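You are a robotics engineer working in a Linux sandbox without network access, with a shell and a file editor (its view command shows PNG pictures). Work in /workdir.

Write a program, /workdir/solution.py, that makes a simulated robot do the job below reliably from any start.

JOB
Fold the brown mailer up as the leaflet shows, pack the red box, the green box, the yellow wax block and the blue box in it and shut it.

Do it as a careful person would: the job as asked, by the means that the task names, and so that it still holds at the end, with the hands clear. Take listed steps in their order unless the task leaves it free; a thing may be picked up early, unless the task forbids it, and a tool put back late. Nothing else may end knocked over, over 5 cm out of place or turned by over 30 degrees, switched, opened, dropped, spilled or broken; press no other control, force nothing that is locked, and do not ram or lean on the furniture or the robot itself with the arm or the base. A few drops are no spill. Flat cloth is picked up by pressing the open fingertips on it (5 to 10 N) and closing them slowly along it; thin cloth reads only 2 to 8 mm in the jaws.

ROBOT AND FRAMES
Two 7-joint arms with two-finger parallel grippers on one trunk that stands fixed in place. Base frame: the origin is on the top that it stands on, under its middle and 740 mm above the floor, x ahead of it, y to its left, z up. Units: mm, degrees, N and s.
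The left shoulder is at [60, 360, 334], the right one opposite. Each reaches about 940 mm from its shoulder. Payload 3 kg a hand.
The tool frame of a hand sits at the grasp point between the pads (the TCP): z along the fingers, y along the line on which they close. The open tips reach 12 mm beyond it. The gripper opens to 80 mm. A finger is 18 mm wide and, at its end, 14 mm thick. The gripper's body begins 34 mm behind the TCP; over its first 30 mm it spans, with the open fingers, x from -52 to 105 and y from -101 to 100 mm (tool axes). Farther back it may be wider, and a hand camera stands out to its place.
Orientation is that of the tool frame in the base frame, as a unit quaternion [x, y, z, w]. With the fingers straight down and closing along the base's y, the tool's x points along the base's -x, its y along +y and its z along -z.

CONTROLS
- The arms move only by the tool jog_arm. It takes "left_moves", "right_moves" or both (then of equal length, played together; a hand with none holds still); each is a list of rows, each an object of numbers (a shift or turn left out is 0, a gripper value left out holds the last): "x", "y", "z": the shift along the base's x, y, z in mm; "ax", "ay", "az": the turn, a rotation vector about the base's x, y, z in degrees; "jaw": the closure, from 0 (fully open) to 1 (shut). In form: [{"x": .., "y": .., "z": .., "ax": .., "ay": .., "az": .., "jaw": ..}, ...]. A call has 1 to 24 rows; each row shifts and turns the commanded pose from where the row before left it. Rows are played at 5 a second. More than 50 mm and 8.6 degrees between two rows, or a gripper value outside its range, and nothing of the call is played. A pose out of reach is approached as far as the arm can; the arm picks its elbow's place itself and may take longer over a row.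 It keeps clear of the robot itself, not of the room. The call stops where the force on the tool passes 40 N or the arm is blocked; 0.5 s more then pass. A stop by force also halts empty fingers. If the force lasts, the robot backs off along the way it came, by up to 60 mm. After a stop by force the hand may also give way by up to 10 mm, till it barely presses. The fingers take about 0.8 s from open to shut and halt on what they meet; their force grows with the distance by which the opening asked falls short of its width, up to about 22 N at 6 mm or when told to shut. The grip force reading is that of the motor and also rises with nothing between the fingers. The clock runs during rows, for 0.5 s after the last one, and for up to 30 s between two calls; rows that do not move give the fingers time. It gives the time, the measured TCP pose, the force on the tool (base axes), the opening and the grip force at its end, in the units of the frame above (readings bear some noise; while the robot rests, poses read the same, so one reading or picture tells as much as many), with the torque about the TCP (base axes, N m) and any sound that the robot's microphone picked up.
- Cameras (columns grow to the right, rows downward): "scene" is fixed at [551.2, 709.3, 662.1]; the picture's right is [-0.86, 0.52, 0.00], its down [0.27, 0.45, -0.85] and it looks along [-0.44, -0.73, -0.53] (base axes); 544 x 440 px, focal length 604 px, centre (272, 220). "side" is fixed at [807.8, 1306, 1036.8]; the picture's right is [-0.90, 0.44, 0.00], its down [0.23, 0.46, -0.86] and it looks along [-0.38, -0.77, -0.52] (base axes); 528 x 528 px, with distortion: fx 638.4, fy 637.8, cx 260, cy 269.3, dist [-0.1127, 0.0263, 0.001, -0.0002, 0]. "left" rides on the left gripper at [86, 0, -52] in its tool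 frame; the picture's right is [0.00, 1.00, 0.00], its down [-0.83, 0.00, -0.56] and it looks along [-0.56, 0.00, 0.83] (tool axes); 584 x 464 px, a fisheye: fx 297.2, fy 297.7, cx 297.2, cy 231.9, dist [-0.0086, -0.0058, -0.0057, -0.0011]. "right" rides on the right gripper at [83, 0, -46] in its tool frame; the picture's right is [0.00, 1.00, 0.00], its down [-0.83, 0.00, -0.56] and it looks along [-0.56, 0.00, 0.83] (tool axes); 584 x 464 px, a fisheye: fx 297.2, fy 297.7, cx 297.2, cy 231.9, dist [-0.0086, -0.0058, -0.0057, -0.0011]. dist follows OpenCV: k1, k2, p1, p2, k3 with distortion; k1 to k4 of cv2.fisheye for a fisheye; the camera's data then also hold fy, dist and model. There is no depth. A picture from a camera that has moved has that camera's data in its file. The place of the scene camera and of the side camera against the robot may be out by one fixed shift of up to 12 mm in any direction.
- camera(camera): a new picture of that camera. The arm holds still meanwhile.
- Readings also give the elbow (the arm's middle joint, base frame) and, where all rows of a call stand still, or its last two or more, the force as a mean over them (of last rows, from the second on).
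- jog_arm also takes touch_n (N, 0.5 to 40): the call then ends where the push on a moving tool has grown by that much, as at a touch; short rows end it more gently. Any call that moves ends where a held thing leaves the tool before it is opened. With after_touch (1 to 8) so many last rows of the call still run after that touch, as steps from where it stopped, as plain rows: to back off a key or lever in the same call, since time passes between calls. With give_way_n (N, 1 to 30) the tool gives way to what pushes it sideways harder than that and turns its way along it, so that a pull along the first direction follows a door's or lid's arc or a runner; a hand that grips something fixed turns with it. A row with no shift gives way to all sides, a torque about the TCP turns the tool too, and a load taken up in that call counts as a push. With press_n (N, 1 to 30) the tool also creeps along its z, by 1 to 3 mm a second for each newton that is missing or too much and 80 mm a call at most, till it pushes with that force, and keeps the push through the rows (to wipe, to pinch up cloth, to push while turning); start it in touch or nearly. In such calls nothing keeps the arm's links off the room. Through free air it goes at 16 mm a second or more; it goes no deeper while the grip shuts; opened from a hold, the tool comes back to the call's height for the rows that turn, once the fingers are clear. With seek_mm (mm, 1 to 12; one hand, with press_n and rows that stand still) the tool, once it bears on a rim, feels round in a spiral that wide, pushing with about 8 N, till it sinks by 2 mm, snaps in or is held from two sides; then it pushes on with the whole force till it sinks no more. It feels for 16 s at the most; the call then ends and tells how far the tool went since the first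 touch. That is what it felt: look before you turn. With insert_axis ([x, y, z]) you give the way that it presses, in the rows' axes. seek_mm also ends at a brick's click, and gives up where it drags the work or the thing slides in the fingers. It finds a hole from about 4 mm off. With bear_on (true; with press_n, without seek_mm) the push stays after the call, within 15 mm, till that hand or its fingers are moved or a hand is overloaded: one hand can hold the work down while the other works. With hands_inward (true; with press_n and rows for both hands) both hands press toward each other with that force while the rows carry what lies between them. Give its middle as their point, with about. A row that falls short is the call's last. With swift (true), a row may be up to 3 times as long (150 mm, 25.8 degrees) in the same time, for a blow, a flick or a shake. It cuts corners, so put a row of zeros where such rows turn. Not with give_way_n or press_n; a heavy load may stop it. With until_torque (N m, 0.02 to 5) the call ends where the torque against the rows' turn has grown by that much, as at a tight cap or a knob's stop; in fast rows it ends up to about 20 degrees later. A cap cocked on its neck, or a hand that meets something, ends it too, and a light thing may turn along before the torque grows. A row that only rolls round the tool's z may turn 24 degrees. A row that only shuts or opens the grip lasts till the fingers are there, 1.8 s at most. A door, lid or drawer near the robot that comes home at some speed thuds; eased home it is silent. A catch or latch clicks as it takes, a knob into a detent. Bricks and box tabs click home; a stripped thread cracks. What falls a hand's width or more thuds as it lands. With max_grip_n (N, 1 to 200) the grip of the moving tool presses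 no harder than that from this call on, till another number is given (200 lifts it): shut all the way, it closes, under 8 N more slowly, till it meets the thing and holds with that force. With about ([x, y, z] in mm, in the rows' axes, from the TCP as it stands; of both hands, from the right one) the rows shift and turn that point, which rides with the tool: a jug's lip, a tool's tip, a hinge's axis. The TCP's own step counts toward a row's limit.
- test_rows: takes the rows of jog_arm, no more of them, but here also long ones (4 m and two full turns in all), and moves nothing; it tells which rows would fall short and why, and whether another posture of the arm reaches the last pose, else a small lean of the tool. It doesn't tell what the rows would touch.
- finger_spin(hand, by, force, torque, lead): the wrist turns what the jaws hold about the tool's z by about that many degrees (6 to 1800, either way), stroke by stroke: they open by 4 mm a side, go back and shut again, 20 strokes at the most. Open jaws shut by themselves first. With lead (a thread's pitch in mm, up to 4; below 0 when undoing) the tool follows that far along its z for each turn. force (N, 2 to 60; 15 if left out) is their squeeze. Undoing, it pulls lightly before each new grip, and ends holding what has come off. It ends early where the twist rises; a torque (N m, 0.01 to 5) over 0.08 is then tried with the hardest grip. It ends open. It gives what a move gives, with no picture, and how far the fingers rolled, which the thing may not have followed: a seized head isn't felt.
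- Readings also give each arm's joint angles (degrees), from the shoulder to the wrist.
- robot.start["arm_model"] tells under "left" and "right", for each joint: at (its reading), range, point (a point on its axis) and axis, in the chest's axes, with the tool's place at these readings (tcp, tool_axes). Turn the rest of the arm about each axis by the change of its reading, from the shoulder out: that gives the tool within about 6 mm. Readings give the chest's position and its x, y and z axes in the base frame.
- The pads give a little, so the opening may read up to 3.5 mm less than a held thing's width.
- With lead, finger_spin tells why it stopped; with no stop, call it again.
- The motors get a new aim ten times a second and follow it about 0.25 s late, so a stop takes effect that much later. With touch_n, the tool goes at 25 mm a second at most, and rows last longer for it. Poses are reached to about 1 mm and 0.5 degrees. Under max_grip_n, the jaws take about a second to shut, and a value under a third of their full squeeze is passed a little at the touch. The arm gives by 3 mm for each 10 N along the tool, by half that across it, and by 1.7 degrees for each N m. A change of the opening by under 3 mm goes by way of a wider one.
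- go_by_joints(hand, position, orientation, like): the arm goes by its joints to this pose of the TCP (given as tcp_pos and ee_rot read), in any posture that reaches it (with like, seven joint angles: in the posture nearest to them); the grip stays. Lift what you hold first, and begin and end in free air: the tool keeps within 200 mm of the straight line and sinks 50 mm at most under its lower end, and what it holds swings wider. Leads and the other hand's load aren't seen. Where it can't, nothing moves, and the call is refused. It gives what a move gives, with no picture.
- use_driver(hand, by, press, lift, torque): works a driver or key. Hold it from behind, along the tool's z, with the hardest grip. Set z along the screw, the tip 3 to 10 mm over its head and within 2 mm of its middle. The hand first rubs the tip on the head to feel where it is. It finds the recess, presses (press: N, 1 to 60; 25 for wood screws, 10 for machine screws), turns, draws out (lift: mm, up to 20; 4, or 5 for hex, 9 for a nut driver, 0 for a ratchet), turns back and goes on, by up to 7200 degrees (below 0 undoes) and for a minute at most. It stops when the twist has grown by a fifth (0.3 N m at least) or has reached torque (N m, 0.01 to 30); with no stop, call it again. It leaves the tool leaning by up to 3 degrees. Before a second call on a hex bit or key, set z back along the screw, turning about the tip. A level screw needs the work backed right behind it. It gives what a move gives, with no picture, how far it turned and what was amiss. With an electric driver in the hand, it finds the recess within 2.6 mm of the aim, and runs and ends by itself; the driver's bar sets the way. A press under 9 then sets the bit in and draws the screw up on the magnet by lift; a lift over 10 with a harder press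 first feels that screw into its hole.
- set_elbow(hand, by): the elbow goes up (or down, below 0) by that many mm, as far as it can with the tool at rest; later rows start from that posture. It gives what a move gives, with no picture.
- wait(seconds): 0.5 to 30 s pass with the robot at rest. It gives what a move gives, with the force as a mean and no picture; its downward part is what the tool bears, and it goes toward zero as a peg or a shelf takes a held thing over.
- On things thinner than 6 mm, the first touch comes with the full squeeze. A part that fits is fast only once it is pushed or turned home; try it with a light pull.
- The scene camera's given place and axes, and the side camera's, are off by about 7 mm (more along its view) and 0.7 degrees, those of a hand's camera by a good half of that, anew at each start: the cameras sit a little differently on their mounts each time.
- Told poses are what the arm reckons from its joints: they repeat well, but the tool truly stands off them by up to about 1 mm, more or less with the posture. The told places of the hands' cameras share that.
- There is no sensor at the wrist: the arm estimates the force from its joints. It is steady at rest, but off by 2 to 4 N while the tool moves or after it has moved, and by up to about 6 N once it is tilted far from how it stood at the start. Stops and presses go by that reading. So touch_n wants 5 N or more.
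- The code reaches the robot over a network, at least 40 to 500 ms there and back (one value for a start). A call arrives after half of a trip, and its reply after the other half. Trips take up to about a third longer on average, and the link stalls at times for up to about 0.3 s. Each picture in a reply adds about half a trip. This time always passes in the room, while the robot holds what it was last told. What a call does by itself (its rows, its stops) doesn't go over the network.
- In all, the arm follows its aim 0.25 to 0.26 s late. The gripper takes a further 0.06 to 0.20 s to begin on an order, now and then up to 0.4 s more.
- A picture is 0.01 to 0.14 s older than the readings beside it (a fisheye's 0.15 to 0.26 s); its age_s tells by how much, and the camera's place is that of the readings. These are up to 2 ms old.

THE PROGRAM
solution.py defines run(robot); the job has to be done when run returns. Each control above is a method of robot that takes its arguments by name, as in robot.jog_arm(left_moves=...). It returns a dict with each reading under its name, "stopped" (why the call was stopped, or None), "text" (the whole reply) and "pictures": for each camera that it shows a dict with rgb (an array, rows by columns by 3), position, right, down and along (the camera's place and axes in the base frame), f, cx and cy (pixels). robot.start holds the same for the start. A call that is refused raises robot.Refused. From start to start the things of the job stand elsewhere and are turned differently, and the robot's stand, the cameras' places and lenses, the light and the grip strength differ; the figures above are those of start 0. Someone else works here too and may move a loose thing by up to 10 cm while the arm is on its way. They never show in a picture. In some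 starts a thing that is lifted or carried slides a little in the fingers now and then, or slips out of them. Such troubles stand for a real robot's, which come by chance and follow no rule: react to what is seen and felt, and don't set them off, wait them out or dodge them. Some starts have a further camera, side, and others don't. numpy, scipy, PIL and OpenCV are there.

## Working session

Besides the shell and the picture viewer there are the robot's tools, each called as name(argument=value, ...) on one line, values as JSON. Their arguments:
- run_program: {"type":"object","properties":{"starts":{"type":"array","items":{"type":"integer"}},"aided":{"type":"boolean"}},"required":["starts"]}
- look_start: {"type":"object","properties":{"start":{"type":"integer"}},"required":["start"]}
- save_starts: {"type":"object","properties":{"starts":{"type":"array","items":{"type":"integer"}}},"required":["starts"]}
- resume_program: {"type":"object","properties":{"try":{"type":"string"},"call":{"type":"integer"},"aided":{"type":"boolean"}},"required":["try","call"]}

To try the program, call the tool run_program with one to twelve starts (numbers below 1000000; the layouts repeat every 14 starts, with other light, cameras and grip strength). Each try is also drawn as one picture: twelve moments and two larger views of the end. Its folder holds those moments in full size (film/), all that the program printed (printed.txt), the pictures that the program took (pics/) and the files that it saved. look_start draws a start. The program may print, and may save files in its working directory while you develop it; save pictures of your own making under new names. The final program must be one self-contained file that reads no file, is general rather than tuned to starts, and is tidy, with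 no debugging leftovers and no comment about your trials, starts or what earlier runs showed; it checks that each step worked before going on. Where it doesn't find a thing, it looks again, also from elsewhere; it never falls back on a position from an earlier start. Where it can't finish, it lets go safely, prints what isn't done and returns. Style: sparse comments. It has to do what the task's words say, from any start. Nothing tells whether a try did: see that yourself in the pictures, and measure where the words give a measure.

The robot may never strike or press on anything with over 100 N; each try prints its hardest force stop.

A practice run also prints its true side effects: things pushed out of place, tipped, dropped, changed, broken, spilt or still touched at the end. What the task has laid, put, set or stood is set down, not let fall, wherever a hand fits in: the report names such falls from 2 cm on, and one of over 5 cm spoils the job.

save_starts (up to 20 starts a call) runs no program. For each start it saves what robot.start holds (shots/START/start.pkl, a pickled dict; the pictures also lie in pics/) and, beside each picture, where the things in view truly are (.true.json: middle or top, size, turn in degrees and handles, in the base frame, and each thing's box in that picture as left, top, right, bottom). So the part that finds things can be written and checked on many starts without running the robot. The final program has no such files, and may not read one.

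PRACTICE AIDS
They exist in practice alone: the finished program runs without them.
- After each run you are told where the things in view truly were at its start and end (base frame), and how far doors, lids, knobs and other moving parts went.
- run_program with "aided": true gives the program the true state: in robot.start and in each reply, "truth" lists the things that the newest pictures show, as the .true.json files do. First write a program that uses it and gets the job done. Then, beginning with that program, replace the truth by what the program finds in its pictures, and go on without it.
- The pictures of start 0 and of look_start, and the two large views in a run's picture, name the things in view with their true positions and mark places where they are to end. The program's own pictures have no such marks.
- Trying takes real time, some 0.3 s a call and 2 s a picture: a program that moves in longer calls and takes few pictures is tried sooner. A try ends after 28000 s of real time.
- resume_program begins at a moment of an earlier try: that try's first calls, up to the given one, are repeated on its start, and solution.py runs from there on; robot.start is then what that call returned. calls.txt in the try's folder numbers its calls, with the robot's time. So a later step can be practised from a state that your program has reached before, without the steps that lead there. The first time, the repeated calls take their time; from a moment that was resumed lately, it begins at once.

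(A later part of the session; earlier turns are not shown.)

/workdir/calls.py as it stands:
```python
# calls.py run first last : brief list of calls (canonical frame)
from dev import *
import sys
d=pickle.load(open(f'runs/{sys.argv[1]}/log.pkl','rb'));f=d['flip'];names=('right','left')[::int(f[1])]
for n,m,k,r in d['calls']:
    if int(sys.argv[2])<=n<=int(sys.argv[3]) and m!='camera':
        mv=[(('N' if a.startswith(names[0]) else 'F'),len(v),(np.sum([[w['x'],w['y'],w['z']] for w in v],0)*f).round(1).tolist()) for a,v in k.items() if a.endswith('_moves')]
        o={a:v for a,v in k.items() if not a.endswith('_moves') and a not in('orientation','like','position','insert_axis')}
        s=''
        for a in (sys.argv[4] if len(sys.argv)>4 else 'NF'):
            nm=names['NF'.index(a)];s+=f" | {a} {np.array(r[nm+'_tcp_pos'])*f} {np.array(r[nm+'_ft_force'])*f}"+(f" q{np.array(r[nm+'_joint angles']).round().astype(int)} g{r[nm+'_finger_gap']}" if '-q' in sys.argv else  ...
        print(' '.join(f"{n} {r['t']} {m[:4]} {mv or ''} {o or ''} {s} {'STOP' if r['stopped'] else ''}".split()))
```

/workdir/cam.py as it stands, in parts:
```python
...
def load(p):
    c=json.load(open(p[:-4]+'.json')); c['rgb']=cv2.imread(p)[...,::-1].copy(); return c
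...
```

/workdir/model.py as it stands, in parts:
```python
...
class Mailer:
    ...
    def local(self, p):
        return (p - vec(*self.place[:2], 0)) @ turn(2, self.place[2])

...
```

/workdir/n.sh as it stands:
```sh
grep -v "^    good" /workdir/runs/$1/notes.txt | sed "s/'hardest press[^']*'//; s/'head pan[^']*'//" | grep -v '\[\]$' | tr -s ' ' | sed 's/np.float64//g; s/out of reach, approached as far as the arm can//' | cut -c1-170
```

```bash
cd /workdir && cat sight.py
```

```text
from model import *


# ---------------------------------------------------------------- seeing

WAYS = 12
SAGS = {"front": 12, "back": 18, "lid": 9, "tuck": 15, ("wing", 1): 15, ("wing", -1): 15}


def blurred(image, by):
    if by > 3:
        return cv2.pyrUp(blurred(cv2.pyrDown(image), np.sqrt(by ** 2 - 2) / 2), dstsize=image.shape[::-1])
    return cv2.GaussianBlur(image, (0, 0), by)


class View:
    """A hand camera's picture, with its edges by direction and the parts of it that the robot hides."""

    def __init__(self, picture, mount, balls):
        self.picture, self.mount, self.rgb = picture, mount, picture["rgb"]
        self.size = vec(*self.rgb.shape[1::-1])
        self.focal, self.centre = vec(picture["f"], picture.get("fy", picture["f"])), vec(picture["cx"], picture["cy"])
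        self.angles = np.linspace(0, 1.25, 200)
        if picture.get("model") == "fisheye":
            self.radii = self.angles * np.polyval([*picture["dist"][::-1], 1], self.angles ** 2)
        else:
            self.radii = np.tan(self.angles)
        self.mounted()
        self.find_edges()
        columns, rows = np.meshgrid(*(np.arange(2, n + 2, 4) for n in self.size))
        c, r = balls[0] - self.eye, balls[1] + 5
        c, r = (a[np.linalg.norm(c, axis=1) > r + 25] for a in (c, r))
        rays = self.rays(np.stack([columns, rows], -1))
        along = rays.astype(np.float32) @ c.T.astype(np.float32)
        hit = along > np.sqrt((c ** 2).sum(1) - r ** 2)
        self.depth = np.where(hit, along - r / 2, 1e4).min(-1) * (rays @ self.axes[:, 2] > cos(58))
        self.depth[[0, -1]] = self.depth[:, [0, -1]] = 0

    def mounted(self):
        """Applies the mount's error: a shift and a turn in the camera's own axes."""
        axes = np.array([self.picture[k] for k in ("right", "down", "along")]).T
        self.eye = self.picture["position"] + axes @ self.mount[:3]
        self.axes = axes @ Rot.from_rotvec(self.mount[3:], degrees=True).as_matrix()

    def find_edges(self):
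        shade = np.log(cv2.GaussianBlur(self.rgb.astype(np.float32), (0, 0), 0.7) + 25)
        gx, gy = (cv2.Sobel(shade, -1, *d, scale=1 / 8) for d in ((1, 0), (0, 1)))
        slopes = []
        for a in np.arange(WAYS) * 180 / WAYS:
            x, y = np.meshgrid(np.arange(-5, 6), np.arange(-5, 6))
            line = np.exp(-((x * cos(a) + y * sin(a)) / 0.6) ** 2 - ((y * cos(a) - x * sin(a)) / 3.5) ** 2)
            slope = cv2.filter2D(gx * float(cos(a)) + gy * float(sin(a)), -1, line / line.sum())
            slopes.append(np.sqrt((slope ** 2).mean(-1)))
        self.slopes = np.array(slopes)
        sure = self.slopes ** 2 / (self.slopes ** 2 + 0.022 ** 2) * (self.slopes / (self.slopes.max(0) + 1e-6)) ** 3
        self.evidence = np.array([[(blurred(s, blur) - blurred(s, 2 * blur + 4)) * (0.8 + blur / 2) for s in sure]
                                  for blur in (1, 2, 4, 8)], np.float16)

    def project(self, points):
        p = (points - self.eye) @ self.axes
        r = np.hypot(p[..., 0], p[..., 1]) + 1e-9
        scale = np.interp(np.arctan2(r, p[..., 2]), self.angles, self.radii, right=9) / r
        return self.centre + self.focal * p[..., :2] * scale[..., None]

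    def rays(self, pixels):
        p = (pixels - self.centre) / self.focal
        angle = np.interp(np.linalg.norm(p, axis=-1), self.radii, self.angles)[..., None]
        return np.concatenate([unit(p) * np.sin(angle), np.cos(angle)], -1) @ self.axes.T

    def cells(self, pixels):
        column, row = np.moveaxis(np.clip(pixels + 0.5, 0, self.size - 1).astype(int), -1, 0)
        return row, column

    def shows(self, points):
        row, column = self.cells(self.project(points))
        return np.linalg.norm(points - self.eye, axis=-1) < self.depth[row // 4, column // 4]

    def lines(self, points, tangents):
        """Pixels, normals, direction classes and weights of short pieces of edge."""
        pixels = self.project(points)
        along = self.project(points + tangents) - pixels
        normals = unit(along[..., ::-1] * (1, -1))
        way = np.round(np.arctan2(normals[..., 1], normals[..., 0]) * WAYS / np.pi).astype(int) % WAYS
        return pixels, normals, way, np.minimum(np.linalg.norm(along, axis=-1), 1) * self.shows(points)

    def scale(self, points):
        return self.focal[0] / np.linalg.norm(points - self.eye, axis=-1)

    def match(self, points, tangents, slack):
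        """For each piece of edge, how well the picture bears it out within so many mm, and its weight."""
        pixels, _, way, weight = self.lines(points, tangents)
        level = np.digitize(slack * self.scale(points), (1.4, 2.8, 5.6))
        return self.evidence[(level, way, *self.cells(pixels))], weight

    def snap(self, points, tangents, slack):
        """The nearest strong edge across each piece: its pixel, normal and weight."""
        pixels, normals, way, weight = self.lines(points, tangents)
        scale = np.minimum(self.scale(points), 3)
        span = slack * np.maximum(scale, 1)[:, None]
        offsets = np.arange(-2 * span.max() - 1, 2 * span.max() + 1.1, 0.5)
        x, y = np.moveaxis(pixels[:, None] + offsets[:, None] * normals[:, None], -1, 0)
        y = np.clip(y, 2, self.size[1] - 3) + way[:, None] * self.size[1]
        slope = cv2.remap(self.slopes.reshape(-1, self.rgb.shape[1]), x.astype(np.float32), y.astype(np.float32), cv2.INTER_CUBIC)
        left, middle, right = slope[:, :-2], slope[:, 1:-1], slope[:, 2:]
        merit = ((middle > left) & (middle >= right)) * middle ** 2 / (middle ** 2 + 0.025 ** 2)
        merit = merit * np.exp(-0.5 * (offsets[1:-1] / span) ** 2)
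        best = np.arange(len(points)), merit.argmax(1)
        offset = offsets[1:-1][best[1]] + 0.25 * (right - left)[best] / np.maximum((2 * middle - left - right)[best], 1e-4)
        return pixels + np.clip(offset, offsets[0], offsets[-1])[:, None] * normals, normals, weight * merit[best] / (0.8 + 0.2 * scale ** 2)

    @cached_property
    def colours(self):
        """Masks by colour, judged against the bench's wood."""
        r, g, b = np.moveaxis(np.log(cv2.GaussianBlur(self.rgb.astype(np.float32), (0, 0), 1) + 6), -1, 0)
        bench = np.mgrid[-60:300:8, -420:280:8, 0:1].reshape(3, -1).T
        wood = self.cells(self.project(bench[self.shows(bench)]))
        red, yellow, bright = (c - (np.median(c[wood]) if len(wood[0]) > 50 else np.median(c)) for c in (r - g, g - b, g))
        return {"red": (red > 0.22) & (yellow < 0.1), "green": (red < -0.27) & (yellow > -0.36),
                "blue": (yellow < -0.47) & (red > -0.9), "yellow": (yellow > 0.27) & (np.abs(red) < 0.2),
                "white": (yellow < -0.17) & (np.abs(red + 0.12) < 0.15) & (bright > 0.1)}

    def coloured(self, colour, points):
        return self.colours[colour][self.cells(self.project(points))] & self.shows(points)


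PANEL_MAP = np.full((460, 500), -1, np.int32)
for k, panel in enumerate(PANELS.values()):
    cv2.fillPoly(PANEL_MAP, [np.round(np.add(panel[3], (250, 140))).astype(np.int32)], k)


def panel_at(points):
    u, v = np.moveaxis(np.clip(points[..., :2] + (250.5, 140.5), 0, (499, 459)).astype(int), -1, 0)
    return PANEL_MAP[v, u]


def blank_edges():
    """Short pieces of the blank's cuts, creases and slots: panel, hinged panel, point, tangent and the cut's normal."""
    rings, pieces = [np.array(panel[3], np.float32) for panel in PANELS.values()], []
    for k, (name, ring) in enumerate(zip(PANELS, rings)):
        for a, b in zip(ring, np.roll(ring, -1, 0)):
            n, t = max(1, round(np.linalg.norm(b - a) / 9)), unit(b - a)
            out = vec(t[1], -t[0])
            for p in a + np.outer((np.arange(n) + 0.5) / n, b - a):
                beside = [j for j, other in enumerate(rings) if cv2.pointPolygonTest(other, tuple(p + 0.7 * out), False) > 0]
                if beside:
                    pieces += [(k, max(k, *beside), *(p - inset * out), w, *t, 0, 0, 0, 0)
                               for inset, w in ((0, -CARD / 2), (2, CARD / 2)) if w < 0 or name[0] != "rim"]
                elif name != "front" or abs(p[0]) > 12:
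                    pieces += [(k, 0, *p, w, *t, 0, *out, 0) for w in (CARD / 2, -CARD / 2)]
    pieces += [(0, 0, s * u, e * v, CARD / 2, 0, 1, 0, 0, 0, 0)
               for s in (1, -1) for e in (1, -1) for u in (94.5, 99) for v in (24, 30, 37, 43)]
    pieces = np.array(pieces)
    return *pieces[:, :2].T.astype(int), pieces[:, 2:5], pieces[:, 5:8], pieces[:, 8:]


EDGE_PANEL, EDGE_HINGE, EDGE_POINT, EDGE_TANGENT, EDGE_CUT = blank_edges()


def edges(box, eye=None, panels=PANELS):
    """The mailer's pieces of edge as points and tangents, and how well each should show from the eye."""
    R, t = map(np.array, zip(*box.frames().values()))
    points, tangents = (np.einsum("nij,nj->ni", R[EDGE_PANEL], a) for a in (EDGE_POINT, EDGE_TANGENT))
    points += t[EDGE_PANEL]
    if eye is None:
        return points, tangents, None
    eyes, ends = (eye - t)[:, None] @ R, (points - t[:, None]) @ R
    sight = unit(eyes[EDGE_PANEL, 0] - EDGE_POINT)
    facing = (sight[:, 2] * EDGE_POINT[:, 2] > 0) | ((sight * EDGE_CUT).sum(1) > 0.3)
    f = eyes[..., 2] / (eyes[..., 2] - ends[..., 2] + 1e-9)
    each = np.arange(len(R))[:, None]
    hidden = ((panel_at(eyes + f[..., None] * (ends - eyes)) == each) & (each != EDGE_PANEL) & (f > 0) & (f < 1)).any(0)
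    sharp = np.clip(np.abs([90, *list(box.angles.values())[1:]]) / 30, 0.25, 1)
    return points, tangents, sharp[EDGE_HINGE] * (facing & ~hidden & np.array([name in panels for name in PANELS])[EDGE_PANEL])


def matches(box, views, slack, panels=PANELS):
    found = []
    for view in views:
        points, tangents, due = edges(box, view.eye, panels)
        match, weight = view.match(points[due > 0], tangents[due > 0], slack)
        found.append((match, weight * due[due > 0]))
    return np.concatenate(found, 1)


def score(box, views, slack):
    match, weight = matches(box, views, slack)
    return (match - 0.1) @ weight


def support(box, views, panels=PANELS):
    """How much of these panels' edges should show, and the share of that which does."""
    match, weight = matches(box, views, 1, panels)
    return weight.sum(), (match > 0.1) @ weight / (weight.sum() + 1e-6)


def sag(box, name):
    """How far the panel may have bent unnoticed."""
    return SAGS.get(name, 3) if box.cloud([name])[:, 2].max() > 5 else 0


def refine(box, views, doubts=(), slacks=(3, 2, 1.5, 1, 1), mounts=()):
    """Draws the mailer's place and bends, and the given camera mounts, onto the pictures' edges."""
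    names = list(PANELS)[1:]
    start = np.r_[box.place, [box.angles[name] for name in names], np.zeros(6 * len(mounts))]
    spread = np.r_[20, 20, 8, [3 if name in doubts else 0.05 + sag(box, name) / 12 for name in names],
                   [2.5, 2.5, 6, 0.35, 0.35, 0.35] * len(mounts)]
    x = np.concatenate([start[:3 + len(names)], *mounts])

    def built(x):
        for mount, values in zip(mounts, x[3 + len(names):].reshape(-1, 6)):
            mount[:] = values
        for view in views if mounts else ():
            view.mounted()
        return Mailer(*x[:3], zip(names, x[3:]))

    def misses(x):
        points = edges(built(x))[0]
        return np.concatenate([((view.project(points[seen]) - pixels) * normals).sum(1) * np.sqrt(due * weight) / 2
                               for view, seen, due, pixels, normals, weight in marks] + [(x - start) / spread])

    for slack in slacks:
        marks = []
        for view in views:
            points, tangents, due = edges(built(x), view.eye)
            seen = (due > 0) & view.shows(points)
            if seen.any():
                marks.append((view, seen, due[seen], *view.snap(points[seen], tangents[seen], slack)))
        miss = misses(x)
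        J = np.array([misses(x + step) - miss for step in 0.01 * np.eye(len(x))]).T / 0.01
        x = x - np.linalg.solve(J.T @ J, J.T @ miss)
    return built(x)


def search(box, views, reach, swing, panels):
    """The likeliest places of these panels within so many mm and degrees of where they are."""
    shifts = np.mgrid[-reach:reach + 1:7.0, -reach:reach + 1:7.0, 0:1].reshape(3, -1).T
    found = []
    for a in np.arange(-swing, swing + 1, 3.0):
        total = 0
        for view in views:
            points, tangents, due = edges(box.put(box.place + (0, 0, a)), view.eye, panels)
            seen = np.flatnonzero(due > 0.5)[::3 + swing // 90]
            match, weight = view.match(points[seen] + shifts[:, None], tangents[seen], 4)
            total = total + ((match - 0.03) * weight).sum(1)
        for _ in range(2):
            found.append((total.max(), box.place + shifts[total.argmax()] + (0, 0, a)))
            total[np.abs(shifts - shifts[total.argmax()]).max(1) < 15] = -99
    return [box.put(place) for _, place in sorted(found, key=lambda option: -option[0])[:2 + reach // 40]]


def recognise(guess, views, doubts=(), reach=42, swing=12, least=0.58, unmoved=1):
    """The mailer as the pictures show it, or None; the doubted panels may be bent any way.

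    At least that share of its edges has to show, or the share `unmoved` if it lies where it was guessed.
    """
    def merit(box, slack=1):
        off = [(box.angles[name] - guess.angles[name]) / (7 if name in doubts else 2.5) for name in PANELS]
        return score(box, views, slack) - np.log1p(np.square(off + [np.linalg.norm((box.place - guess.place) / (4, 4, 2))])).sum()

    def rebent(box):
        for name in (name for name in PANELS if name in doubts or sag(guess, name) > 3):
            now, child = box.angles[name], {"back": "lid", "lid": "tuck"}.get(name)
            steps = np.arange(-SAGS.get(name, 0), SAGS.get(name, 0) + 1, 3)
            bends = np.arange(0 if PANELS[name][0] == "floor" else -18, 106, 3) if name in doubts else now + steps
            options = [box] + [box.bent({name: bend}) for bend in bends]
            options += [box.bent({name: now + by, child: box.angles[child] - k * by}).put((*box.at(0, ahead * by, 0)[:2], box.place[2]))
                        for by in steps for k, ahead in ((1, 0), (1.6, 0), (1, 2.15 if name == "lid" else 1.1)) if child]
            box = max(options, key=partial(merit, slack=2))
        return refine(box, views, doubts)

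    def steady(name):
        return name is None or name not in (*doubts, "lid") and steady(PANELS[name][0])

    options = [guess] + search(guess, views, reach, swing, PANELS)
    if reach > 100 and any(guess.angles.values()):
        options += search(guess, views, reach, swing, list(filter(steady, PANELS)))
    options = sorted((refine(option, views, doubts) for option in options), key=merit, reverse=True)
    box = options[0]
    while options:
        box = max(box, rebent(options[0]), key=merit)
        due, share = support(box, views)
        options = [option for option in options if np.abs(option.place - options[0].place).max() > 4 and share < 0.7]
    if (np.abs(box.place - guess.place) < (5, 5, 2)).all():
        least = min(least, unmoved)
    return box if due > 40 and share > least else None


class Block:
    """A box that lies level."""

    def __init__(self, size, middle, yaw):
        self.size, self.middle, self.yaw = vec(*size), vec(*middle), yaw

    def outline(self, eye):
        """Points and tangents of the edges that face the eye, points on its top, and points just beside it."""
        R, half, axes = turn(2, self.yaw), self.size / 2, np.eye(3)
        eye, pieces, beside = (eye - self.middle) @ R, [], []
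        for i, j, k in ((0, 1, 2), (1, 0, 2), (2, 0, 1)):
            for a, b in itertools.product((1, -1), repeat=2):
                line = np.outer(np.arange(4 - half[i], half[i] - 2, 6), axes[i]) + half * (a * axes[j] + b * axes[k])
                facing = int(a * eye[j] > half[j]) + int(b * eye[k] > half[k])
                pieces += [(*p, *axes[i]) for p in line if facing]
                beside += [p + 7 * a * axes[j] for p in line if facing == 1 and k == 2]
        top = [half * (x, y, 1) for x in np.linspace(-0.9, 0.9, 9) for y in (-0.85, -0.3, 0.3, 0.85)]
        points, top, beside = (self.middle + np.array(a)[:, :3] @ R.T for a in (pieces, top, beside))
        return points, np.array(pieces)[:, 3:] @ R.T, top, beside

    def fit(self, view, colour, shifts=np.zeros((1, 3)), slack=0.7):
        """How well the picture's edges and colours bear it out at each of the shifts."""
        points, tangents, top, beside = self.outline(view.eye)
        match, weight = view.match(points + shifts[:, None], tangents, slack)
        merit = (match * weight).sum(1) / (weight.sum(1) + 0.15 * len(points))
        if colour:
            merit += (view.coloured(colour, top + shifts[:, None]).mean(1)
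                      - 2 * view.coloured(colour, beside + shifts[:, None]).mean(1)) / 2
        return merit

    def refined(self, view):
        x = start = np.r_[self.middle, self.yaw]
        for span in (3, 2, 1.5, 1, 1):
            points, tangents = Block(self.size, x[:3], x[3]).outline(view.eye)[:2]
            pixels, normals, weight = view.snap(points, tangents, span)
            moves = [0, *np.eye(3), np.radians(np.cross(UP, points - x[:3]))]
            miss, *J = (((view.project(points + move) - pixels) * normals).sum(1) * np.sqrt(weight) / 2 for move in moves)
            prior = 1 / vec(20, 20, 0.3, 10)
            J, miss = np.r_[(J - miss).T, np.diag(prior)], np.r_[miss, prior * (x - start)]
            x = x - np.linalg.solve(J.T @ J, J.T @ miss)
        return Block(self.size, x[:3], x[3])


def best_block(view, guesses, reach, colour=None):
    """The block that fits best within reach of the guesses, turned any way, and how well it fits."""
    shifts, found = np.mgrid[-reach:reach:4.0, -reach:reach:4.0, 0:1].reshape(3, -1).T, []
    for (size, middle), yaw in itertools.product(guesses, range(0, 180, 6)):
        merit = Block(size, middle, yaw).fit(view, colour, shifts, 2)
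        found.append((merit.max(), Block(size, middle + shifts[merit.argmax()], yaw)))
    blocks = [block.refined(view) for _, block in sorted(found, key=lambda option: -option[0])[:6]]
    return max(((block.fit(view, colour)[0] + (block.middle - block.size / 2)[2] / 400, block) for block in blocks), key=lambda option: option[0])


def find_good(view, name):
    """The thing of that name, lying flat or on its long side on the board or the bench, if it shows."""
    colour, (length, width, height), found = name.split()[0], GOODS[name], [(0.4, None)]
    mask = view.colours[colour] & (cv2.resize(view.depth, view.rgb.shape[1::-1], interpolation=cv2.INTER_NEAREST) > 1e3)
    mask = cv2.morphologyEx(mask.astype(np.uint8), cv2.MORPH_CLOSE, np.ones((5, 5)))
    for contour in cv2.findContours(cv2.morphologyEx(mask, cv2.MORPH_OPEN, np.ones((3, 3))), cv2.RETR_EXTERNAL, cv2.CHAIN_APPROX_SIMPLE)[0]:
        rays = view.rays(cv2.convexHull(contour)[:, 0].astype(float))
        if rays[:, 2].max() > -0.35:
            continue
        ring = view.eye + rays * (20 - view.eye[2]) / rays[:, 2:]
        (x, y), sides, _ = cv2.minAreaRect(ring[:, :2].astype(np.float32))
        if 0.15 < np.prod(sides) / (length * width) < 3 and abs(y) < 340 and -80 < x < min(Bench.edge, 400):
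            guesses = [(size, vec(x, y, z + size[2] / 2)) for size in ((length, width, height), (length, height, width))
                       for z in (CARD / 2, BOARD[2])]
            found.append(best_block(view, guesses, 20, colour))
    return max(found, key=lambda option: option[0])


def survey_leaflet(views):
    """Finds the foot of the leaflet, if that stands ahead."""
    points = np.moveaxis(np.mgrid[250:520:2, -450:300:2, 0:1][..., 0], 0, -1)
    white = np.any([view.coloured("white", points) for view in views], 0).astype(np.uint8)
    Bench.edge = 700.0
    for contour in cv2.findContours(cv2.morphologyEx(white, cv2.MORPH_CLOSE, np.ones((5, 45))), cv2.RETR_EXTERNAL, cv2.CHAIN_APPROX_SIMPLE)[0]:
        ring = points[tuple(cv2.approxPolyDP(cv2.convexHull(contour), 3, True)[:, 0, ::-1].T)]
        for a, b in zip(ring, np.roll(ring, -1, 0)):
            x, y, _ = (a + b) / 2
            if x > 350 and 300 < abs(b[1] - a[1]) < 560 and np.cross(b - a, ring.mean(0) - a)[2] * (b[1] - a[1]) < 0:
                Bench.leaflet = x, y, np.degrees(np.arctan((a[0] - b[0]) / (b[1] - a[1])))
                return True
    return False


def survey_edge(views):
    """Finds the bench's edge ahead, in pictures taken from over the bench."""
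    points = np.moveaxis(np.mgrid[260:380:1.0, -450:60:6, 0:1][..., 0], 0, -1)
    merit = sum(np.multiply(*view.match(points, vec(0, 1, 0), 1)).sum(1) for view in views)
    if merit.max() < 60:
        raise Failed("neither the leaflet nor the bench's edge is seen ahead")
    Bench.edge = points[merit.argmax(), 0, 0]


def survey_board(view, goods):
    """Finds the edge of the board under the goods."""
    middles = [block.middle for block in goods.values() if block]
    if middles:
        merit, board = best_block(view, [(BOARD, vec(*np.median(middles, 0)[:2], BOARD[2] / 2))], 60)
        if merit > 0.2 and abs(wrap(board.yaw, 180)) < 30:
            yaw = wrap(board.yaw, 180)
            (x, y, _), slope = board.middle + turn(2, yaw) @ (board.size * FLIP / 2), np.tan(np.radians(yaw))
            Bench.board = y - slope * x, slope, x + 8
```

```bash
cd /workdir && ./n.sh 080_start37 | grep -v "^ [NF] " | cut -c1-200 | awk '/== rolling/{f=1} f' | head -30; python3 calls.py 080_start37 264 312 NF -q | cut -c1-230; cat dev.py | head -120
```

```text
== rolling a side wall in 264
#271 t610 steer/bring/present/first_roll [ 260. -105. 112.] 
 saw [ 0.5 -0.2 -0.2] tuck=10 0.73
#280 t627 unpinch/first_roll [ 259. -104. 112.] fe-=93 be-=97 outer-=91 rim-=44 inner-=12
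 saw [ 0.8 -0.4 -0.4] tuck=10 0.69
#288 t637 approach/first_roll [ 259. -104. 112.] fe-=90
 saw [-1.2 -1. -0.1] tuck=8 0.77
#293 t644 first_roll [ 259. -104. 112.] be-=90
 saw [-1.1 -0.8 -0.2] back=14 tuck=8 0.73
#308 t674 check_roll/first_roll [261. -98. 109.] back=84 lid=-3 rim-=72 inner-=107
WITHDRAW the tabs didn't click
#327 t702 find_mailer [261. -98. 109.] tuck=-15 outer+=45
 saw [ 0. 0.2 -0.1] tuck=5 0.79
#332 t728 pinch/steer/bring [261. -98. 109.] 
 saw [ 0.9 -0.3 -0.1] tuck=5 0.76
#338 t736 steer/bring/present/first_roll [ 259. -105. 112.] 
 saw [ 1.2 -0.1 -0.2] tuck=5 0.75
#346 t749 unpinch/first_roll [ 260. -105. 111.] tilt2 rim-=80 inner-=99
 saw NONE
#347 t749 unpinch/first_roll [ 260. -105. 111.] tilt2 
 saw [ 2.1 -1. 0.4] tuck=5 0.54
#355 t769 approach/first_roll [ 261. -105. 111.] tilt3 
 saw [-0.9 -1.1 -0.1] tuck=5 0.63
#360 t776 first_roll [ 261. -105. 111.] tilt3 
 saw [-0.1 -1.4 -0.7] tuck=5 0.64
#375 t805 check_roll/first_roll [266. -99. 104.] wing+=4 rim-=75 inner-=104
WITHDRAW the tabs didn't click
#394 t832 find_mailer [266. -99. 104.] 
#399 t860 pinch/steer/bring [266. -99. 104.] 
#405 t869 steer/bring/present/first_roll [ 259. -116. 112.] 
265 604.1 go_b {'hand': 'right'} | N [ 369.8 -520.6 300. ] [-2.9 1.9 0. ] q[ -29 -26 -3 148 8 70 -150] g0.0 | F [293.7 35.9 50.3] [-3.1 1.4 3.1] q[ 38 16 18 159 21 -4 -19] g2.7
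266 606.1 jog_ [('N', 3, [0.0, -0.0, 0.0])] | N [ 370.1 -520.4 299.8] [-2.6 1.6 0.1] q[ -29 -26 -3 148 8 70 -149] g59.9 | F [293.7 35.9 50.3] [-3.1 1.1 3. ] q[ 38 16 18 159 21 -4 -19] g2.7
267 608.4 jog_ [('F', 4, [2.8, -51.0, 0.0])] | N [ 370.1 -520.4 299.7] [-2.6 2.3 -0.7] q[ -29 -26 -3 148 8 70 -149] g59.9 | F [295.9 -15.3 50.3] [-1.6 0.6 9.7] q[ 42 19 16 151 14 2 -25] g2.7
268 609.7 wait {'seconds': 0.5} | N [ 370.1 -520.4 299.8] [-2.6 1.8 -0.5] q[ -29 -26 -3 148 8 70 -149] g59.9 | F [296. -15.5 50.2] [-1.6 -0.3 6. ] q[ 42 19 16 151 14 2 -25] g2.7
272 614.5 go_b {'hand': 'right'} | N [ 355.2 -340. 129.5] [-2.6 -0.6 -0.9] q[ 4 -15 0 170 -5 32 -193] g59.9 | F [296.1 -15.6 50.2] [-2.3 -0.9 6. ] q[ 42 19 16 151 14 2 -25] g2.7
273 615.7 jog_ [('N', 1, [0.0, -0.0, -0.0])] | N [ 355.4 -339.9 129.5] [-2.8 -0.2 -0.4] q[ 4 -15 0 170 -4 32 -193] g48.1 | F [296.1 -15.6 50.2] [-3.4 1.7 6.1] q[ 42 19 16 151 14 2 -25] g2.7
274 621.2 jog_ [('N', 24, [-48.5, 124.0, -8.5])] | N [ 306.5 -216.9 121.1] [-0.8 -2.5 -0.7] q[ 20 -14 11 170 7 33 -177] g47.5 | F [295.9 -15.3 50.3] [-3.6 0.8 7.6] q[ 42 19 16 151 14 2 -25] g2.7
275 622.6 jog_ [('N', 3, [-7.1, 19.7, -13.4])] | N [ 299.9 -196.2 108.1] [-2.5 -2.1 0.4] q[ 22 -8 12 167 8 34 -175] g47.8 | F [295.8 -15.3 50.2] [-3. 0.5 9.9] q[ 42 19 16 151 14 2 -25] g2.7
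276 625.7 jog_ [('F', 3, [0.0, 0.0, 0.0])] | N [ 300.1 -196.1 108.3] [-1.9 -1.6 1.6] q[ 22 -8 12 167 8 34 -175] g47.8 | F [296.1 -15.2 51.5] [-2.4 -0.4 -0.3] q[ 42 19 16 151 14 2 -25] g59.7
277 627.0 wait {'seconds': 0.5} | N [ 300.1 -196.1 108.3] [-1.5 -1.5 1.4] q[ 22 -8 12 167 8 34 -175] g47.8 | F [296.1 -15.1 51.4] [-2.6 -0.6 -0.3] q[ 42 19 16 151 14 2 -25] g59.7
281 630.8 jog_ [('F', 1, [0.0, 0.0, 0.0])] {'max_grip_n': 200} | N [ 300.1 -196.1 108.3] [-2. -1.5 0.8] q[ 22 -8 12 167 8 34 -175] g47.8 | F [296.1 -15.2 51.4] [-2.7 -0.3 -0.8] q[ 42 19 16 151 14 2 -25] g59.7
282 632.2 jog_ [('F', 3, [0.0, 0.0, 90.0])] | N [ 300. -196.1 108.3] [-1.3 -1.3 -0.2] q[ 22 -8 12 167 8 34 -175] g47.8 | F [295.7 -14.3 139.8] [-1.5 0. -0.3] q[ 40 2 19 153 16 17 -25] g59.7
283 634.4 go_b {'hand': 'left'} | N [ 300. -196. 108.3] [-1.8 -1.4 0.6] q[ 22 -8 12 167 8 34 -175] g47.8 | F [108. -19.5 206.8] [-1.4 -0.3 0.1] q[ 78 -17 2 159 25 38 -9] g59.7
284 635.5 jog_ [('F', 1, [0.0, -0.0, 0.0])] | N [ 300. -196.1 108.4] [-1.9 -0.8 0.6] q[ 22 -8 12 167 8 34 -175] g48.1 | F [107.9 -18.6 207. ] [-1.5 0.6 -0.4] q[ 78 -17 2 159 25 38 -9] g79.7
285 636.8 wait {'seconds': 0.5} | N [ 300. -196.1 108.4] [-1.7 -1. 0.6] q[ 22 -8 12 167 8 34 -175] g48.1 | F [107.9 -18.6 207. ] [-1.2 0.2 -0.7] q[ 78 -17 2 159 25 38 -9] g79.7
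289 643.2 jog_ [('F', 14, [61.3, 24.1, -60.5])] | N [ 300. -196.1 108.3] [-1.9 -1.6 0.6] q[ 22 -8 12 167 8 34 -175] g48.1 | F [169.7 5. 146.6] [-3.3 0.1 0.7] q[ 74 -8 -3 160 30 30 -24] g79.7
290 644.4 wait {'seconds': 0.5} | N [ 300. -196.1 108.3] [-1.9 -1.7 0.5] q[ 22 -8 12 167 8 34 -175] g48.1 | F [169.5 5. 146.4] [-3.3 0.3 0.6] q[ 74 -8 -3 160 30 30 -24] g79.7
294 651.2 jog_ [('N', 16, [-4.4, 7.1, -65.1])] | N [ 295.5 -188.7 43.1] [-2.9 -2. 1.1] q[ 30 9 6 162 -21 26 -147] g30.2 | F [169.5 5. 146.5] [-1. -0.2 0.5] q[ 74 -8 -3 160 30 30 -24] g79.9
295 652.7 jog_ [('N', 2, [0.0, 0.0, 0.0])] | N [ 296. -189. 44.2] [-2.4 -0.9 4. ] q[ 29 9 7 162 -19 27 -149] g11.9 | F [169.2 5. 146.3] [-2. 0.1 -0.5] q[ 74 -8 -3 160 30 30 -24] g79.9
296 654.7 jog_ [('N', 6, [0.0, 0.0, 0.0])] | N [ 295.8 -189.7 44.3] [-2.8 1.2 2.3] q[ 19 8 15 165 5 20 -172] g8.9 | F [169.5 5. 146.4] [-1.7 0.1 -0.7] q[ 74 -8 -3 160 30 30 -24] g79.7
297 657.0 jog_ [('N', 8, [0.0, 0.0, 0.0])] | N [ 296.1 -189.3 43.2] [-2.3 -3. 3.8] q[ 31 9 6 162 -24 28 -143] g13.0 | F [169.1 5.1 146.3] [-3.7 -1. -0.5] q[ 74 -8 -3 160 30 30 -24] g79.9
298 659.4 jog_ [('N', 8, [0.0, 0.0, 0.0])] | N [ 295.3 -189.5 43.3] [-0.2 0.3 3.1] q[ 19 8 16 165 4 20 -172] g8.6 | F [169.6 5.2 146.5] [-2. -0.4 -0.6] q[ 74 -8 -3 160 30 30 -24] g79.7
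299 661.9 jog_ [('N', 9, [0.0, 0.0, 0.0])] | N [ 296.3 -189.6 43.2] [-2.1 -1.6 2.2] q[ 32 10 6 160 -29 32 -138] g14.3 | F [169.1 5.2 146.1] [-3.4 1.1 -0.7] q[ 74 -8 -3 160 30 30 -24] g79.9
300 664.5 jog_ [('N', 9, [0.0, 0.0, 0.0])] | N [ 295.3 -188.7 43.1] [-0.2 1.1 0.1] q[ 18 8 16 165 4 20 -171] g8.6 | F [169.6 5.2 146.4] [-1.6 0.9 -2. ] q[ 74 -8 -3 160 30 30 -24] g79.7
301 667.0 jog_ [('N', 9, [0.0, 0.0, 0.0])] | N [ 296.7 -189.1 43.4] [ 0.9 -3.1 1.9] q[ 32 10 6 160 -29 32 -138] g14.3 | F [169. 5.4 146.1] [-3.9 0.7 -1.5] q[ 74 -8 -3 160 30 30 -24] g79.9
302 668.8 jog_ [('N', 3, [0.0, 0.0, 0.0])] {'max_grip_n': 200} | N [ 295.8 -189.4 42.7] [-1.7 -1.2 -0.7] q[ 33 10 6 160 -31 33 -136] g60.2 | F [169.6 5.2 146.4] [-1.1 1. -0.3] q[ 74 -8 -3 160 30 30 -24] g79.7
303 670.1 jog_ [('N', 3, [0.0, 0.0, 70.0])] | N [ 294.7 -189. 112.6] [-3.1 -1.5 -2.5] q[ 33 -6 9 163 -19 44 -146] g60.2 | F [169.6 5.2 146.4] [-1.3 0. 0.1] q[ 74 -8 -3 160 30 30 -24] g79.7
304 673.1 jog_ [('F', 11, [-35.3, 34.3, 130.0])] | N [ 294.9 -189. 112.3] [-2.6 -1.3 -1.5] q[ 33 -6 9 162 -19 44 -146] g60.2 | F [134.4 39.2 276.9] [-0.9 1.1 -1.8] q[ 71 -37 0 162 18 55 -8] g79.7
305 674.4 wait {'seconds': 0.5} | N [ 295. -189. 112.3] [-2.3 -1.3 -1.5] q[ 33 -6 9 162 -19 44 -146] g60.2 | F [134.5 39.1 276.6] [-1.3 0.5 -1.5] q[ 71 -36 0 162 18 55 -8] g79.7
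309 678.6 jog_ [('F', 1, [0.0, 0.0, 0.0])] {'max_grip_n': 200} | N [ 295. -189. 112.3] [-1.4 -1.6 -1.3] q[ 33 -6 9 162 -19 44 -146] g60.2 | F [134.5 39.1 276.6] [-1.4 1. -1.4] q[ 71 -36 0 162 18 55 -8] g79.7
310 680.0 jog_ [('F', 3, [0.0, 0.0, 63.3])] | N [ 295. -188.9 112.3] [-1.8 -1.2 -1. ] q[ 33 -6 9 162 -19 44 -146] g60.2 | F [134.1 39.8 339.7] [-2.8 -0.9 -1.5] q[ 70 -41 0 156 16 66 -5] g79.7
311 680.9 jog_ [('N', 1, [0.0, 0.0, 0.0])] {'max_grip_n': 200} | N [ 295. -188.9 112.3] [-1.8 -1.1 -1.1] q[ 33 -6 9 162 -19 44 -146] g60.2 | F [134.1 39.7 339.5] [-2.4 -0.3 -0.6] q[ 70 -41 0 156 16 66 -5] g79.7
312 682.5 jog_ [('N', 4, [0.0, 0.0, 110.0])] | N [ 295.1 -189.4 222.9] [-3.2 -0.6 -2. ] q[ 38 -24 5 159 -13 66 -154] g60.2 | F [134. 39.6 339.5] [-0.6 -0.4 0. ] q[ 70 -41 0 156 16 66 -5] g79.7
import job
from job import *
import time,os,pickle,json,glob,sight
np.set_printoptions(precision=1,suppress=True,linewidth=200)
TN={'front wall':'front','back wall':'back','lid':'lid','tuck flap':'tuck'}
SN={'front ear':'front ear','back ear':'back ear','outer wall':'outer','wall top':'rim','inner wall':'inner','lid wing':'wing'}
def key(n,mirror):
    n=n[13:]
    if n in TN: return TN[n]
    s,r=n.split(' ',1);return SN[r],(1 if s=='right' else -1)*(-1 if mirror else 1)
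def short(k): return k if isinstance(k,str) else (k[0][0]+'e' if 'ear' in k[0] else k[0])+'+-'[k[1]<0]
def angs(a): return ' '.join(f'{short(k)}={v:.0f}' for k,v in a.items() if abs(v)>1.5)
OUT=None
def note(*a):
    global OUT
    OUT=OUT or open('notes.txt','a');print(*a,file=OUT,flush=True)
class Spy:
    def __init__(s,r): s._r=r;s.start=r.start;s.Refused=r.Refused;s.things={};s.n=0;s.last=r.start;s.take(r.start);s.calls=[]
    def take(s,r):
        T=r.get('truth')
        if T is not None: s.things.update({t['name']:t for t in (T['things'] if isinstance(T,dict) else T)})
    def __getattr__(s,m):
        def f(**k):
            s.n+=1
            try: r=getattr(s._r,m)(**k)
            except s.Refused as e: note('  !refused',s.n,m,str(e)[:200],*[np.round(k[x]) for x in ('position','like') if x in k]);raise
            s.take(r)
            s.calls.append((s.n,m,k,{a:b for a,b in r.items() if a not in('pictures','truth')}))
            ex=[l.split('; the commanded')[0].replace(' (the readings are from after the stop)','').replace('the force on the tool passed its limit','force')[:170] for l in r['text'].split('\n') if l and not l.startswith(('t:','left_','right_','left joints','right joints','chest','stops so','taken','hardest press','head pan')) and 'as was asked' not in l]
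            if ex: note('  !',s.n,m,ex)
            return r
        return f
def bl(arm,q,g=80):
    c,r,_=body(arm,np.array(q,float)[None],g);return c[0],r
def allballs(q,gap):
    b=[bl(a,q[a],gap[a]) for a in (0,1)]+[(TRUNK_BALLS[:,:3],TRUNK_BALLS[:,3])]
    return tuple(np.concatenate(x) for x in zip(*b))
ROWS={0:(179,-.01),1:(145,.03),2:(210,-.18),3:(196,-.06),4:(212,-.05),5:(154,.13),6:(165,.11),7:(197,.03),8:(187,-.06),9:(205,-.12),10:(188,-.06),11:(184,.14),12:(198,-.16),13:(188,0)}
PLACES={0:(142,-195,87),2:(174,-150,71),3:(184,-149,98),5:(155,-180,72),6:(192,-155,100),7:(155,-145,81),8:(127,-164,81),9:(174,-145,95),10:(200,-164,100),11:(178,-129,61),13:(128,-183,80),1:(134,-179,-99),4:(50,-169,-96),12:(42,-193,-88)}
def setenv(L):
    Bench.leaflet={1:(449,-158,1),4:(418,-56,-11),12:(415,-135,14.4)}.get(L,(900,0,0));B=np.mean([true_things(L)[n]['centre'][0] for n in GOODS]);Bench.board=(ROWS[L][0]-76,ROWS[L][1],B+158+75*ROWS[L][1]);Bench.edge=700 if L in(1,4,12) else 303
def true_things(st):
    d={}
    for f in glob.glob(f'/workdir/shots/{st%14}/pics/*.true.json')+glob.glob(f'/workdir/shots/{st%14+14}/pics/*.true.json'):
        T=json.load(open(f));T=T['things'] if isinstance(T,dict) else T
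        d.update({t['name']:t for t in T})
    return d
def true_block(t,flip): return Block(t['size'],vec(*t['centre'])*flip,(t['yaw']*flip[1])%180)
class D(Job):
    """use: what is taken from the truth ('box', 'goods')"""
    def __init__(s,robot,use=('box','goods'),check=False):
        r=Spy(robot);s.aided=bool(r.things) or 'left_tcp_pos' not in r.start or not r.start.get('pictures')
        if 'left_tcp_pos' not in r.start: r.start=r.wait(seconds=.5)
        super().__init__(r);s.use=use;s.log=[];s.pics=[];s.cam='side';s.shown={};s.check=check
        s.start=int(os.getcwd().split('start')[1].split('_')[0].split('/')[0])
        job.recognise=s.recognise;job.find_good=s.find_good
        w=s.arms.wait
        def wait(t):
            w(t)
            if t>1.5: s.say('  held',s.true());s.show(0);s.show(1)
        s.arms.wait=wait
    def true(s):
        A=s.arms
        try: A.robot.camera(camera=s.cam)
        except A.robot.Refused: s.cam='scene';A.robot.camera(camera=s.cam)
        T=A.robot.things;mir=A.flip[1]<0
        if not T: return s.box
        t=T['brown mailer'];ref=s.box.place[2] if s.box else 0
        a={key(n,mir):t['now'] for n,t in T.items() if 'now' in t and 'mailer' in n}
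        m=Mailer(t['centre'][0],t['centre'][1]*A.flip[1],wrap((180-t['yaw'] if mir else t['yaw'])-ref)+ref,a);m.tilt=t['tilt']
        return m
    def say(s,tag,m):
        ch={k:v for k,v in m.angles.items() if abs(v-s.shown.get(k,0))>1.5};s.shown.update(ch)
        note(f'#{s.arms.robot.n} t{s.arms.reading["t"]:.0f}',tag,m.place,f'tilt{m.tilt}' if getattr(m,'tilt',0) else '',' '.join(f'{short(k)}={v:.0f}' for k,v in ch.items()))
    def show(s,arm):
        A=s.arms;p=A.pose(arm)[0]
        if p[2]<260: note('      ','NF'[arm],s.box.local(p),'err',p-A.aim[arm][0],'F',A.force(arm),'q',A.joints(arm).round().astype(int),'gap',A.gap(arm))
    def views(s,*arms):
        V=super().views(*arms);A=s.arms
        for k,(v,a) in enumerate(zip(V,arms or (0,1))):
            v.id=len(s.pics);s.pics.append(dict(arm=a,n=A.robot.n-len(V)+k+1,name=A.names[a],pic={k:x for k,x in v.picture.items() if k!='rgb'},png=cv2.imencode('.png',v.rgb)[1],q=[A.joints(a) for a in (0,1)],gap=[A.gap(a) for a in (0,1)],pose=[A.pose(a) for a in (0,1)]))
        return V
    def recognise(s,guess,views,doubts=(),reach=42,swing=12,**k):
        import inspect
        tag='/'.join(f.function for f in inspect.stack()[1:6] if f.function not in('look','achieve','work','run','confirm','<module>','go_on'))
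        t=s.true();s.say(tag,t);t0=time.process_time()
        s.log.append(dict(kind='box',tag=tag,n=s.arms.robot.n,guess=guess,views=[v.id for v in views],doubts=doubts,reach=reach,swing=swing,true=t,k=k))
        if 'box' in s.use and swing<180 and not s.check: return t
        b=sight.recognise(guess,views,doubts,reach,swing,**k)
        if b is None: note('    saw NONE')
        elif s.arms.robot.things: 
            d=np.r_[b.place[:2]-t.place[:2],wrap(b.place[2]-t.place[2])];da=angs({k:b.angles[k]-t.angles[k] for k in PANELS if abs(b.angles[k]-t.angles[k])>(4 if isinstance(k,str) else 9) and not (k[0] in('rim','inner','front ear','back ear') and t.angles['outer',k[1]]>80)});su=support(b,views)[1]
            if np.abs(d*(1,1,2)).max()>2.2 or da or su<.68: note('    saw',d,da,round(su,2))
        else: s.say('    saw',b)
        return t if 'box' in s.use and swing<180 else b
    def find_good(s,view,name,*a,**k):
        T=s.arms.robot.things;t=true_block(T[name],s.arms.flip) if name in T else None
        s.log.append(dict(kind='good',n=s.arms.robot.n,name=name,view=view.id,true=T.get(name),box=s.box,a=a,k=k))
        if t: note('    good',name,t.middle,s.box.local(t.middle),T[name]['yaw'],T[name]['tilt'])
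        if 'goods' in s.use: return 1,t
        m,b=sight.find_good(view,name,*a,**k)
        note('    saw',round(m,2),b and ((b.middle-t.middle,round(wrap(b.yaw-t.yaw,180),1)) if t else b.middle))
        return m,b
    def achieve(s,name,*a):
        note('==',name,s.arms.robot.n);super().achieve(name,*a)
        if 'survey' in name: note('bench',Bench.leaflet,Bench.board,Bench.edge,s.box.place,*s.mounts)
        s.save()
    def withdraw(s):
        import sys;note('WITHDRAW',sys.exc_info()[1]);super().withdraw()
    states={}
    def save(s):
        A=s.arms
        s.states[A.robot.n]=pickle.dumps(dict(box=s.box,goods=s.goods,mounts=s.mounts,grips=s.grips,aim=A.aim,pressing=A.pressing,flip=A.flip,names=A.names,bench=(Bench.leaflet,Bench.board,Bench.edge),things=A.robot.things))
        pickle.dump(dict(log=s.log,pics=s.pics,calls=A.robot.calls,mounts=s.mounts,flip=A.flip,states=s.states,bench=(Bench.leaflet,Bench.board,Bench.edge)),open('log.pkl','wb'))
    def restore(s,run,n):
        d=pickle.loads(pickle.load(open(f'/workdir/runs/{run}/log.pkl','rb'))['states'][n]);A=s.arms
        s.box,s.goods,s.mounts,s.grips,A.aim,A.pressing,A.flip,A.names,(Bench.leaflet,Bench.board,Bench.edge),A.robot.things=d.values();A.robot.n+=n;s.packing_place=s.box.place if abs(s.box.place[2]+86)<25 and s.box.angles['inner',1]>50 else None;Bench.board=(*Bench.board,320)[:3]
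    def go_on(s,first,last=99):
        steps=s.steps()
        if Bench.edge>400 and steps[0][1]==s.front_wall or Bench.edge<400 and steps[0][1]!=s.front_wall: steps[:2]=steps[1::-1]
```

```bash
cd /workdir && cat > t.py <<'E'
from dev import *
import re
for f in sorted(glob.glob('runs/0[78]*/log.pkl')):
    try: d=pickle.load(open(f,'rb'))
    except Exception as e: continue
    fl=d['flip'];names=('right','left')[::int(fl[1])]
    L=[e for e in d['log'] if e['kind']=='box']
    seen=set()
    for i,e in enumerate(L):
        if e['tag']=='first_roll':
            nx=[x for x in L[i:] if x['tag'].startswith('check_roll')]
            if not nx or nx[0]['n'] in seen: continue
            nx=nx[0];seen.add(nx['n'])
            C=[c for c in d['calls'] if e['n']<c[0]<nx['n'] and c[1]=='jog_arm']
            t=e['true'];r=C[0][3]
            F=t.local(np.array(r[names[1]+'_tcp_pos'])*fl);N=t.local(np.array(r[names[0]+'_tcp_pos'])*fl)
            print(f[5:16],'F',F,'N',N,'after: back',round(nx['true'].angles['back']),'lid',round(nx['true'].angles['lid']),'tuck',round(nx['true'].angles['tuck']),'gtuck',round(e['guess'].angles['tuck']),'front',round(t.angles['front']),'moved',t.local(nx['true'].at(0,0,0))[:2],round(nx['true'].place[2]-t.place[2]),' '.join(('C' if 'click' in c[3]['text'] else '')+str(round(c[3][names[0]+'_finger_gap'])) for c in C[:-2]))
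E
python3 t.py
```

```text
070_start2/ F [133.9  35.7 146.7] N [-92.1  -3.4  43.1] after: back 86 lid -4 tuck -14 gtuck -14 front 86 moved [  4.6 -10.3] -6 30 12 9 C13 60
070_start6/ F [134.6  37.9 146.8] N [-92.6  -2.8  43.1] after: back 68 lid -2 tuck -8 gtuck -8 front 86 moved [-11.8  -8.3] -8 29 13 9 13 9 14 9 14 60
074_start17 F [135.   38.5 146.9] N [-92.5  -2.5  43.4] after: back 85 lid -4 tuck -14 gtuck -12 front 86 moved [ 3.3 -7.8] -6 33 19 9 C14 60
075_start22 F [135.7  44.3 146.1] N [-91.7  -2.5  43.5] after: back 84 lid -4 tuck -14 gtuck -6 front 86 moved [ 5.  -6.3] -4 30 12 9 13 9 C14 60
076_start28 F [134.6  42.2 147. ] N [-101.2   -4.3  107.8] after: back 85 lid -2 tuck -14 gtuck -11 front 86 moved [60.9  2.3] -2 48 48 60 60 80 60 60 60 60 70 70 70 70 70 70 70 70 29 12 9 C13 60
076_start29 F [134.7  38.  146.9] N [-93.   -3.2  43.7] after: back 84 lid -2 tuck 0 gtuck 0 front 85 moved [  1.8 -11.5] -7 31 13 9 C13 60
076_start40 F [134.4  35.  146.9] N [-87.7  -4.   63. ] after: back 85 lid -6 tuck 4 gtuck -1 front 85 moved [  2.2 -16. ] -9 39 48 48 48 60 60 80 60 60 60 60 70 70 70 70 70 70 70 31 22 10 C14 60
078_start33 F [133.7  36.8 147. ] N [-93.2  -1.9  42.8] after: back 86 lid -4 tuck -14 gtuck -13 front 86 moved [ 3.9 -3.7] -5 29 12 9 C13 60
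078_start35 F [135.3  38.8 146.9] N [-92.1  -1.9  43.3] after: back 86 lid -4 tuck -15 gtuck -13 front 86 moved [ 4.8 -4.1] -4 29 12 9 C13 60
078_start43 F [133.3  63.9 144.1] N [-91.5  -3.6  43.2] after: back 86 lid -12 tuck -1 gtuck -1 front 86 moved [7.9 1.4] 0 29 12 9 C13 60
079_start30 F [133.5  48.5 145.5] N [-93.6  -1.8  43.1] after: back 84 lid -3 tuck -14 gtuck -7 front 86 moved [4.5 0.4] -1 29 12 9 C13 60
079_start32 F [133.7  38.2 146.5] N [-93.4  -1.9  44. ] after: back 85 lid -6 tuck 0 gtuck 1 front 86 moved [ 4.6 -7.3] -7 33 30 25 9 C14 60
079_start43 F [135.2  35.  146.9] N [-85.8  -5.7  63.6] after: back 85 lid -5 tuck 1 gtuck 0 front 85 moved [  6.2 -27.3] 1 38 48 48 48 60 60 80 60 60 60 60 70 70 70 70 70 70 70 30 13 9 C14 60
079_start54 F [134.8  42.1 146.4] N [-91.7  -3.5  43.3] after: back 85 lid -7 tuck -1 gtuck 0 front 85 moved [ 6.3 -5.8] -6 31 12 9 C13 60
080_start34 F [134.3  33.5 146.2] N [-91.9  -6.8  43.3] after: back 86 lid -4 tuck -13 gtuck -10 front 86 moved [  6.8 -10.1] -5 30 12 9 C13 60
080_start34 F [135.   37.2 146.5] N [-92.1  -5.1  42.2] after: back 86 lid -4 tuck -14 gtuck -11 front 86 moved [ 2.4 -2.1] -6 30 13 9 13 9 14 9 14 60
080_start34 F [132.3  21.8 146.9] N [-94.5  -7.3  42.2] after: back 86 lid -3 tuck -14 gtuck -16 front 86 moved [-12.2  -3.9] -5 31 13 9 13 9 14 9 14 60
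080_start37 F [134.6  42.2 146.5] N [-92.2  -2.1  43.1] after: back 84 lid -3 tuck -14 gtuck -6 front 85 moved [ 4.8 -4.1] -3 30 12 9 13 9 14 9 14 60
080_start37 F [134.5  34.9 147.4] N [-94.1  -2.2  42.6] after: back 84 lid -2 tuck -14 gtuck -10 front 87 moved [ 3.8 -6.8] -7 30 13 9 13 9 14 9 14 60
080_start37 F [134.5  36.5 146.7] N [-94.1  -2.3  42.5] after: back 84 lid -3 tuck -14 gtuck -11 front 86 moved [ 4.2 -5.9] -6 30 12 9 13 9 14 9 14 60
080_start37 F [134.6  30.6 146.5] N [-93.7  -3.   42.2] after: back 84 lid -4 tuck -14 gtuck -11 front 86 moved [ 1.7 -3.9] -6 30 13 9 13 9 14 9 14 60
080_start38 F [134.9  35.2 146.8] N [-93.2  -3.1  43.1] after: back 85 lid -4 tuck -14 gtuck -13 front 86 moved [ 5.4 -5.4] -5 31 13 9 C14 60
080_start39 F [135.4  42.2 146.3] N [-92.4  -3.2  43.4] after: back 86 lid -4 tuck -14 gtuck -10 front 86 moved [ 5.6 -2.2] -3 33 12 9 C13 60
```

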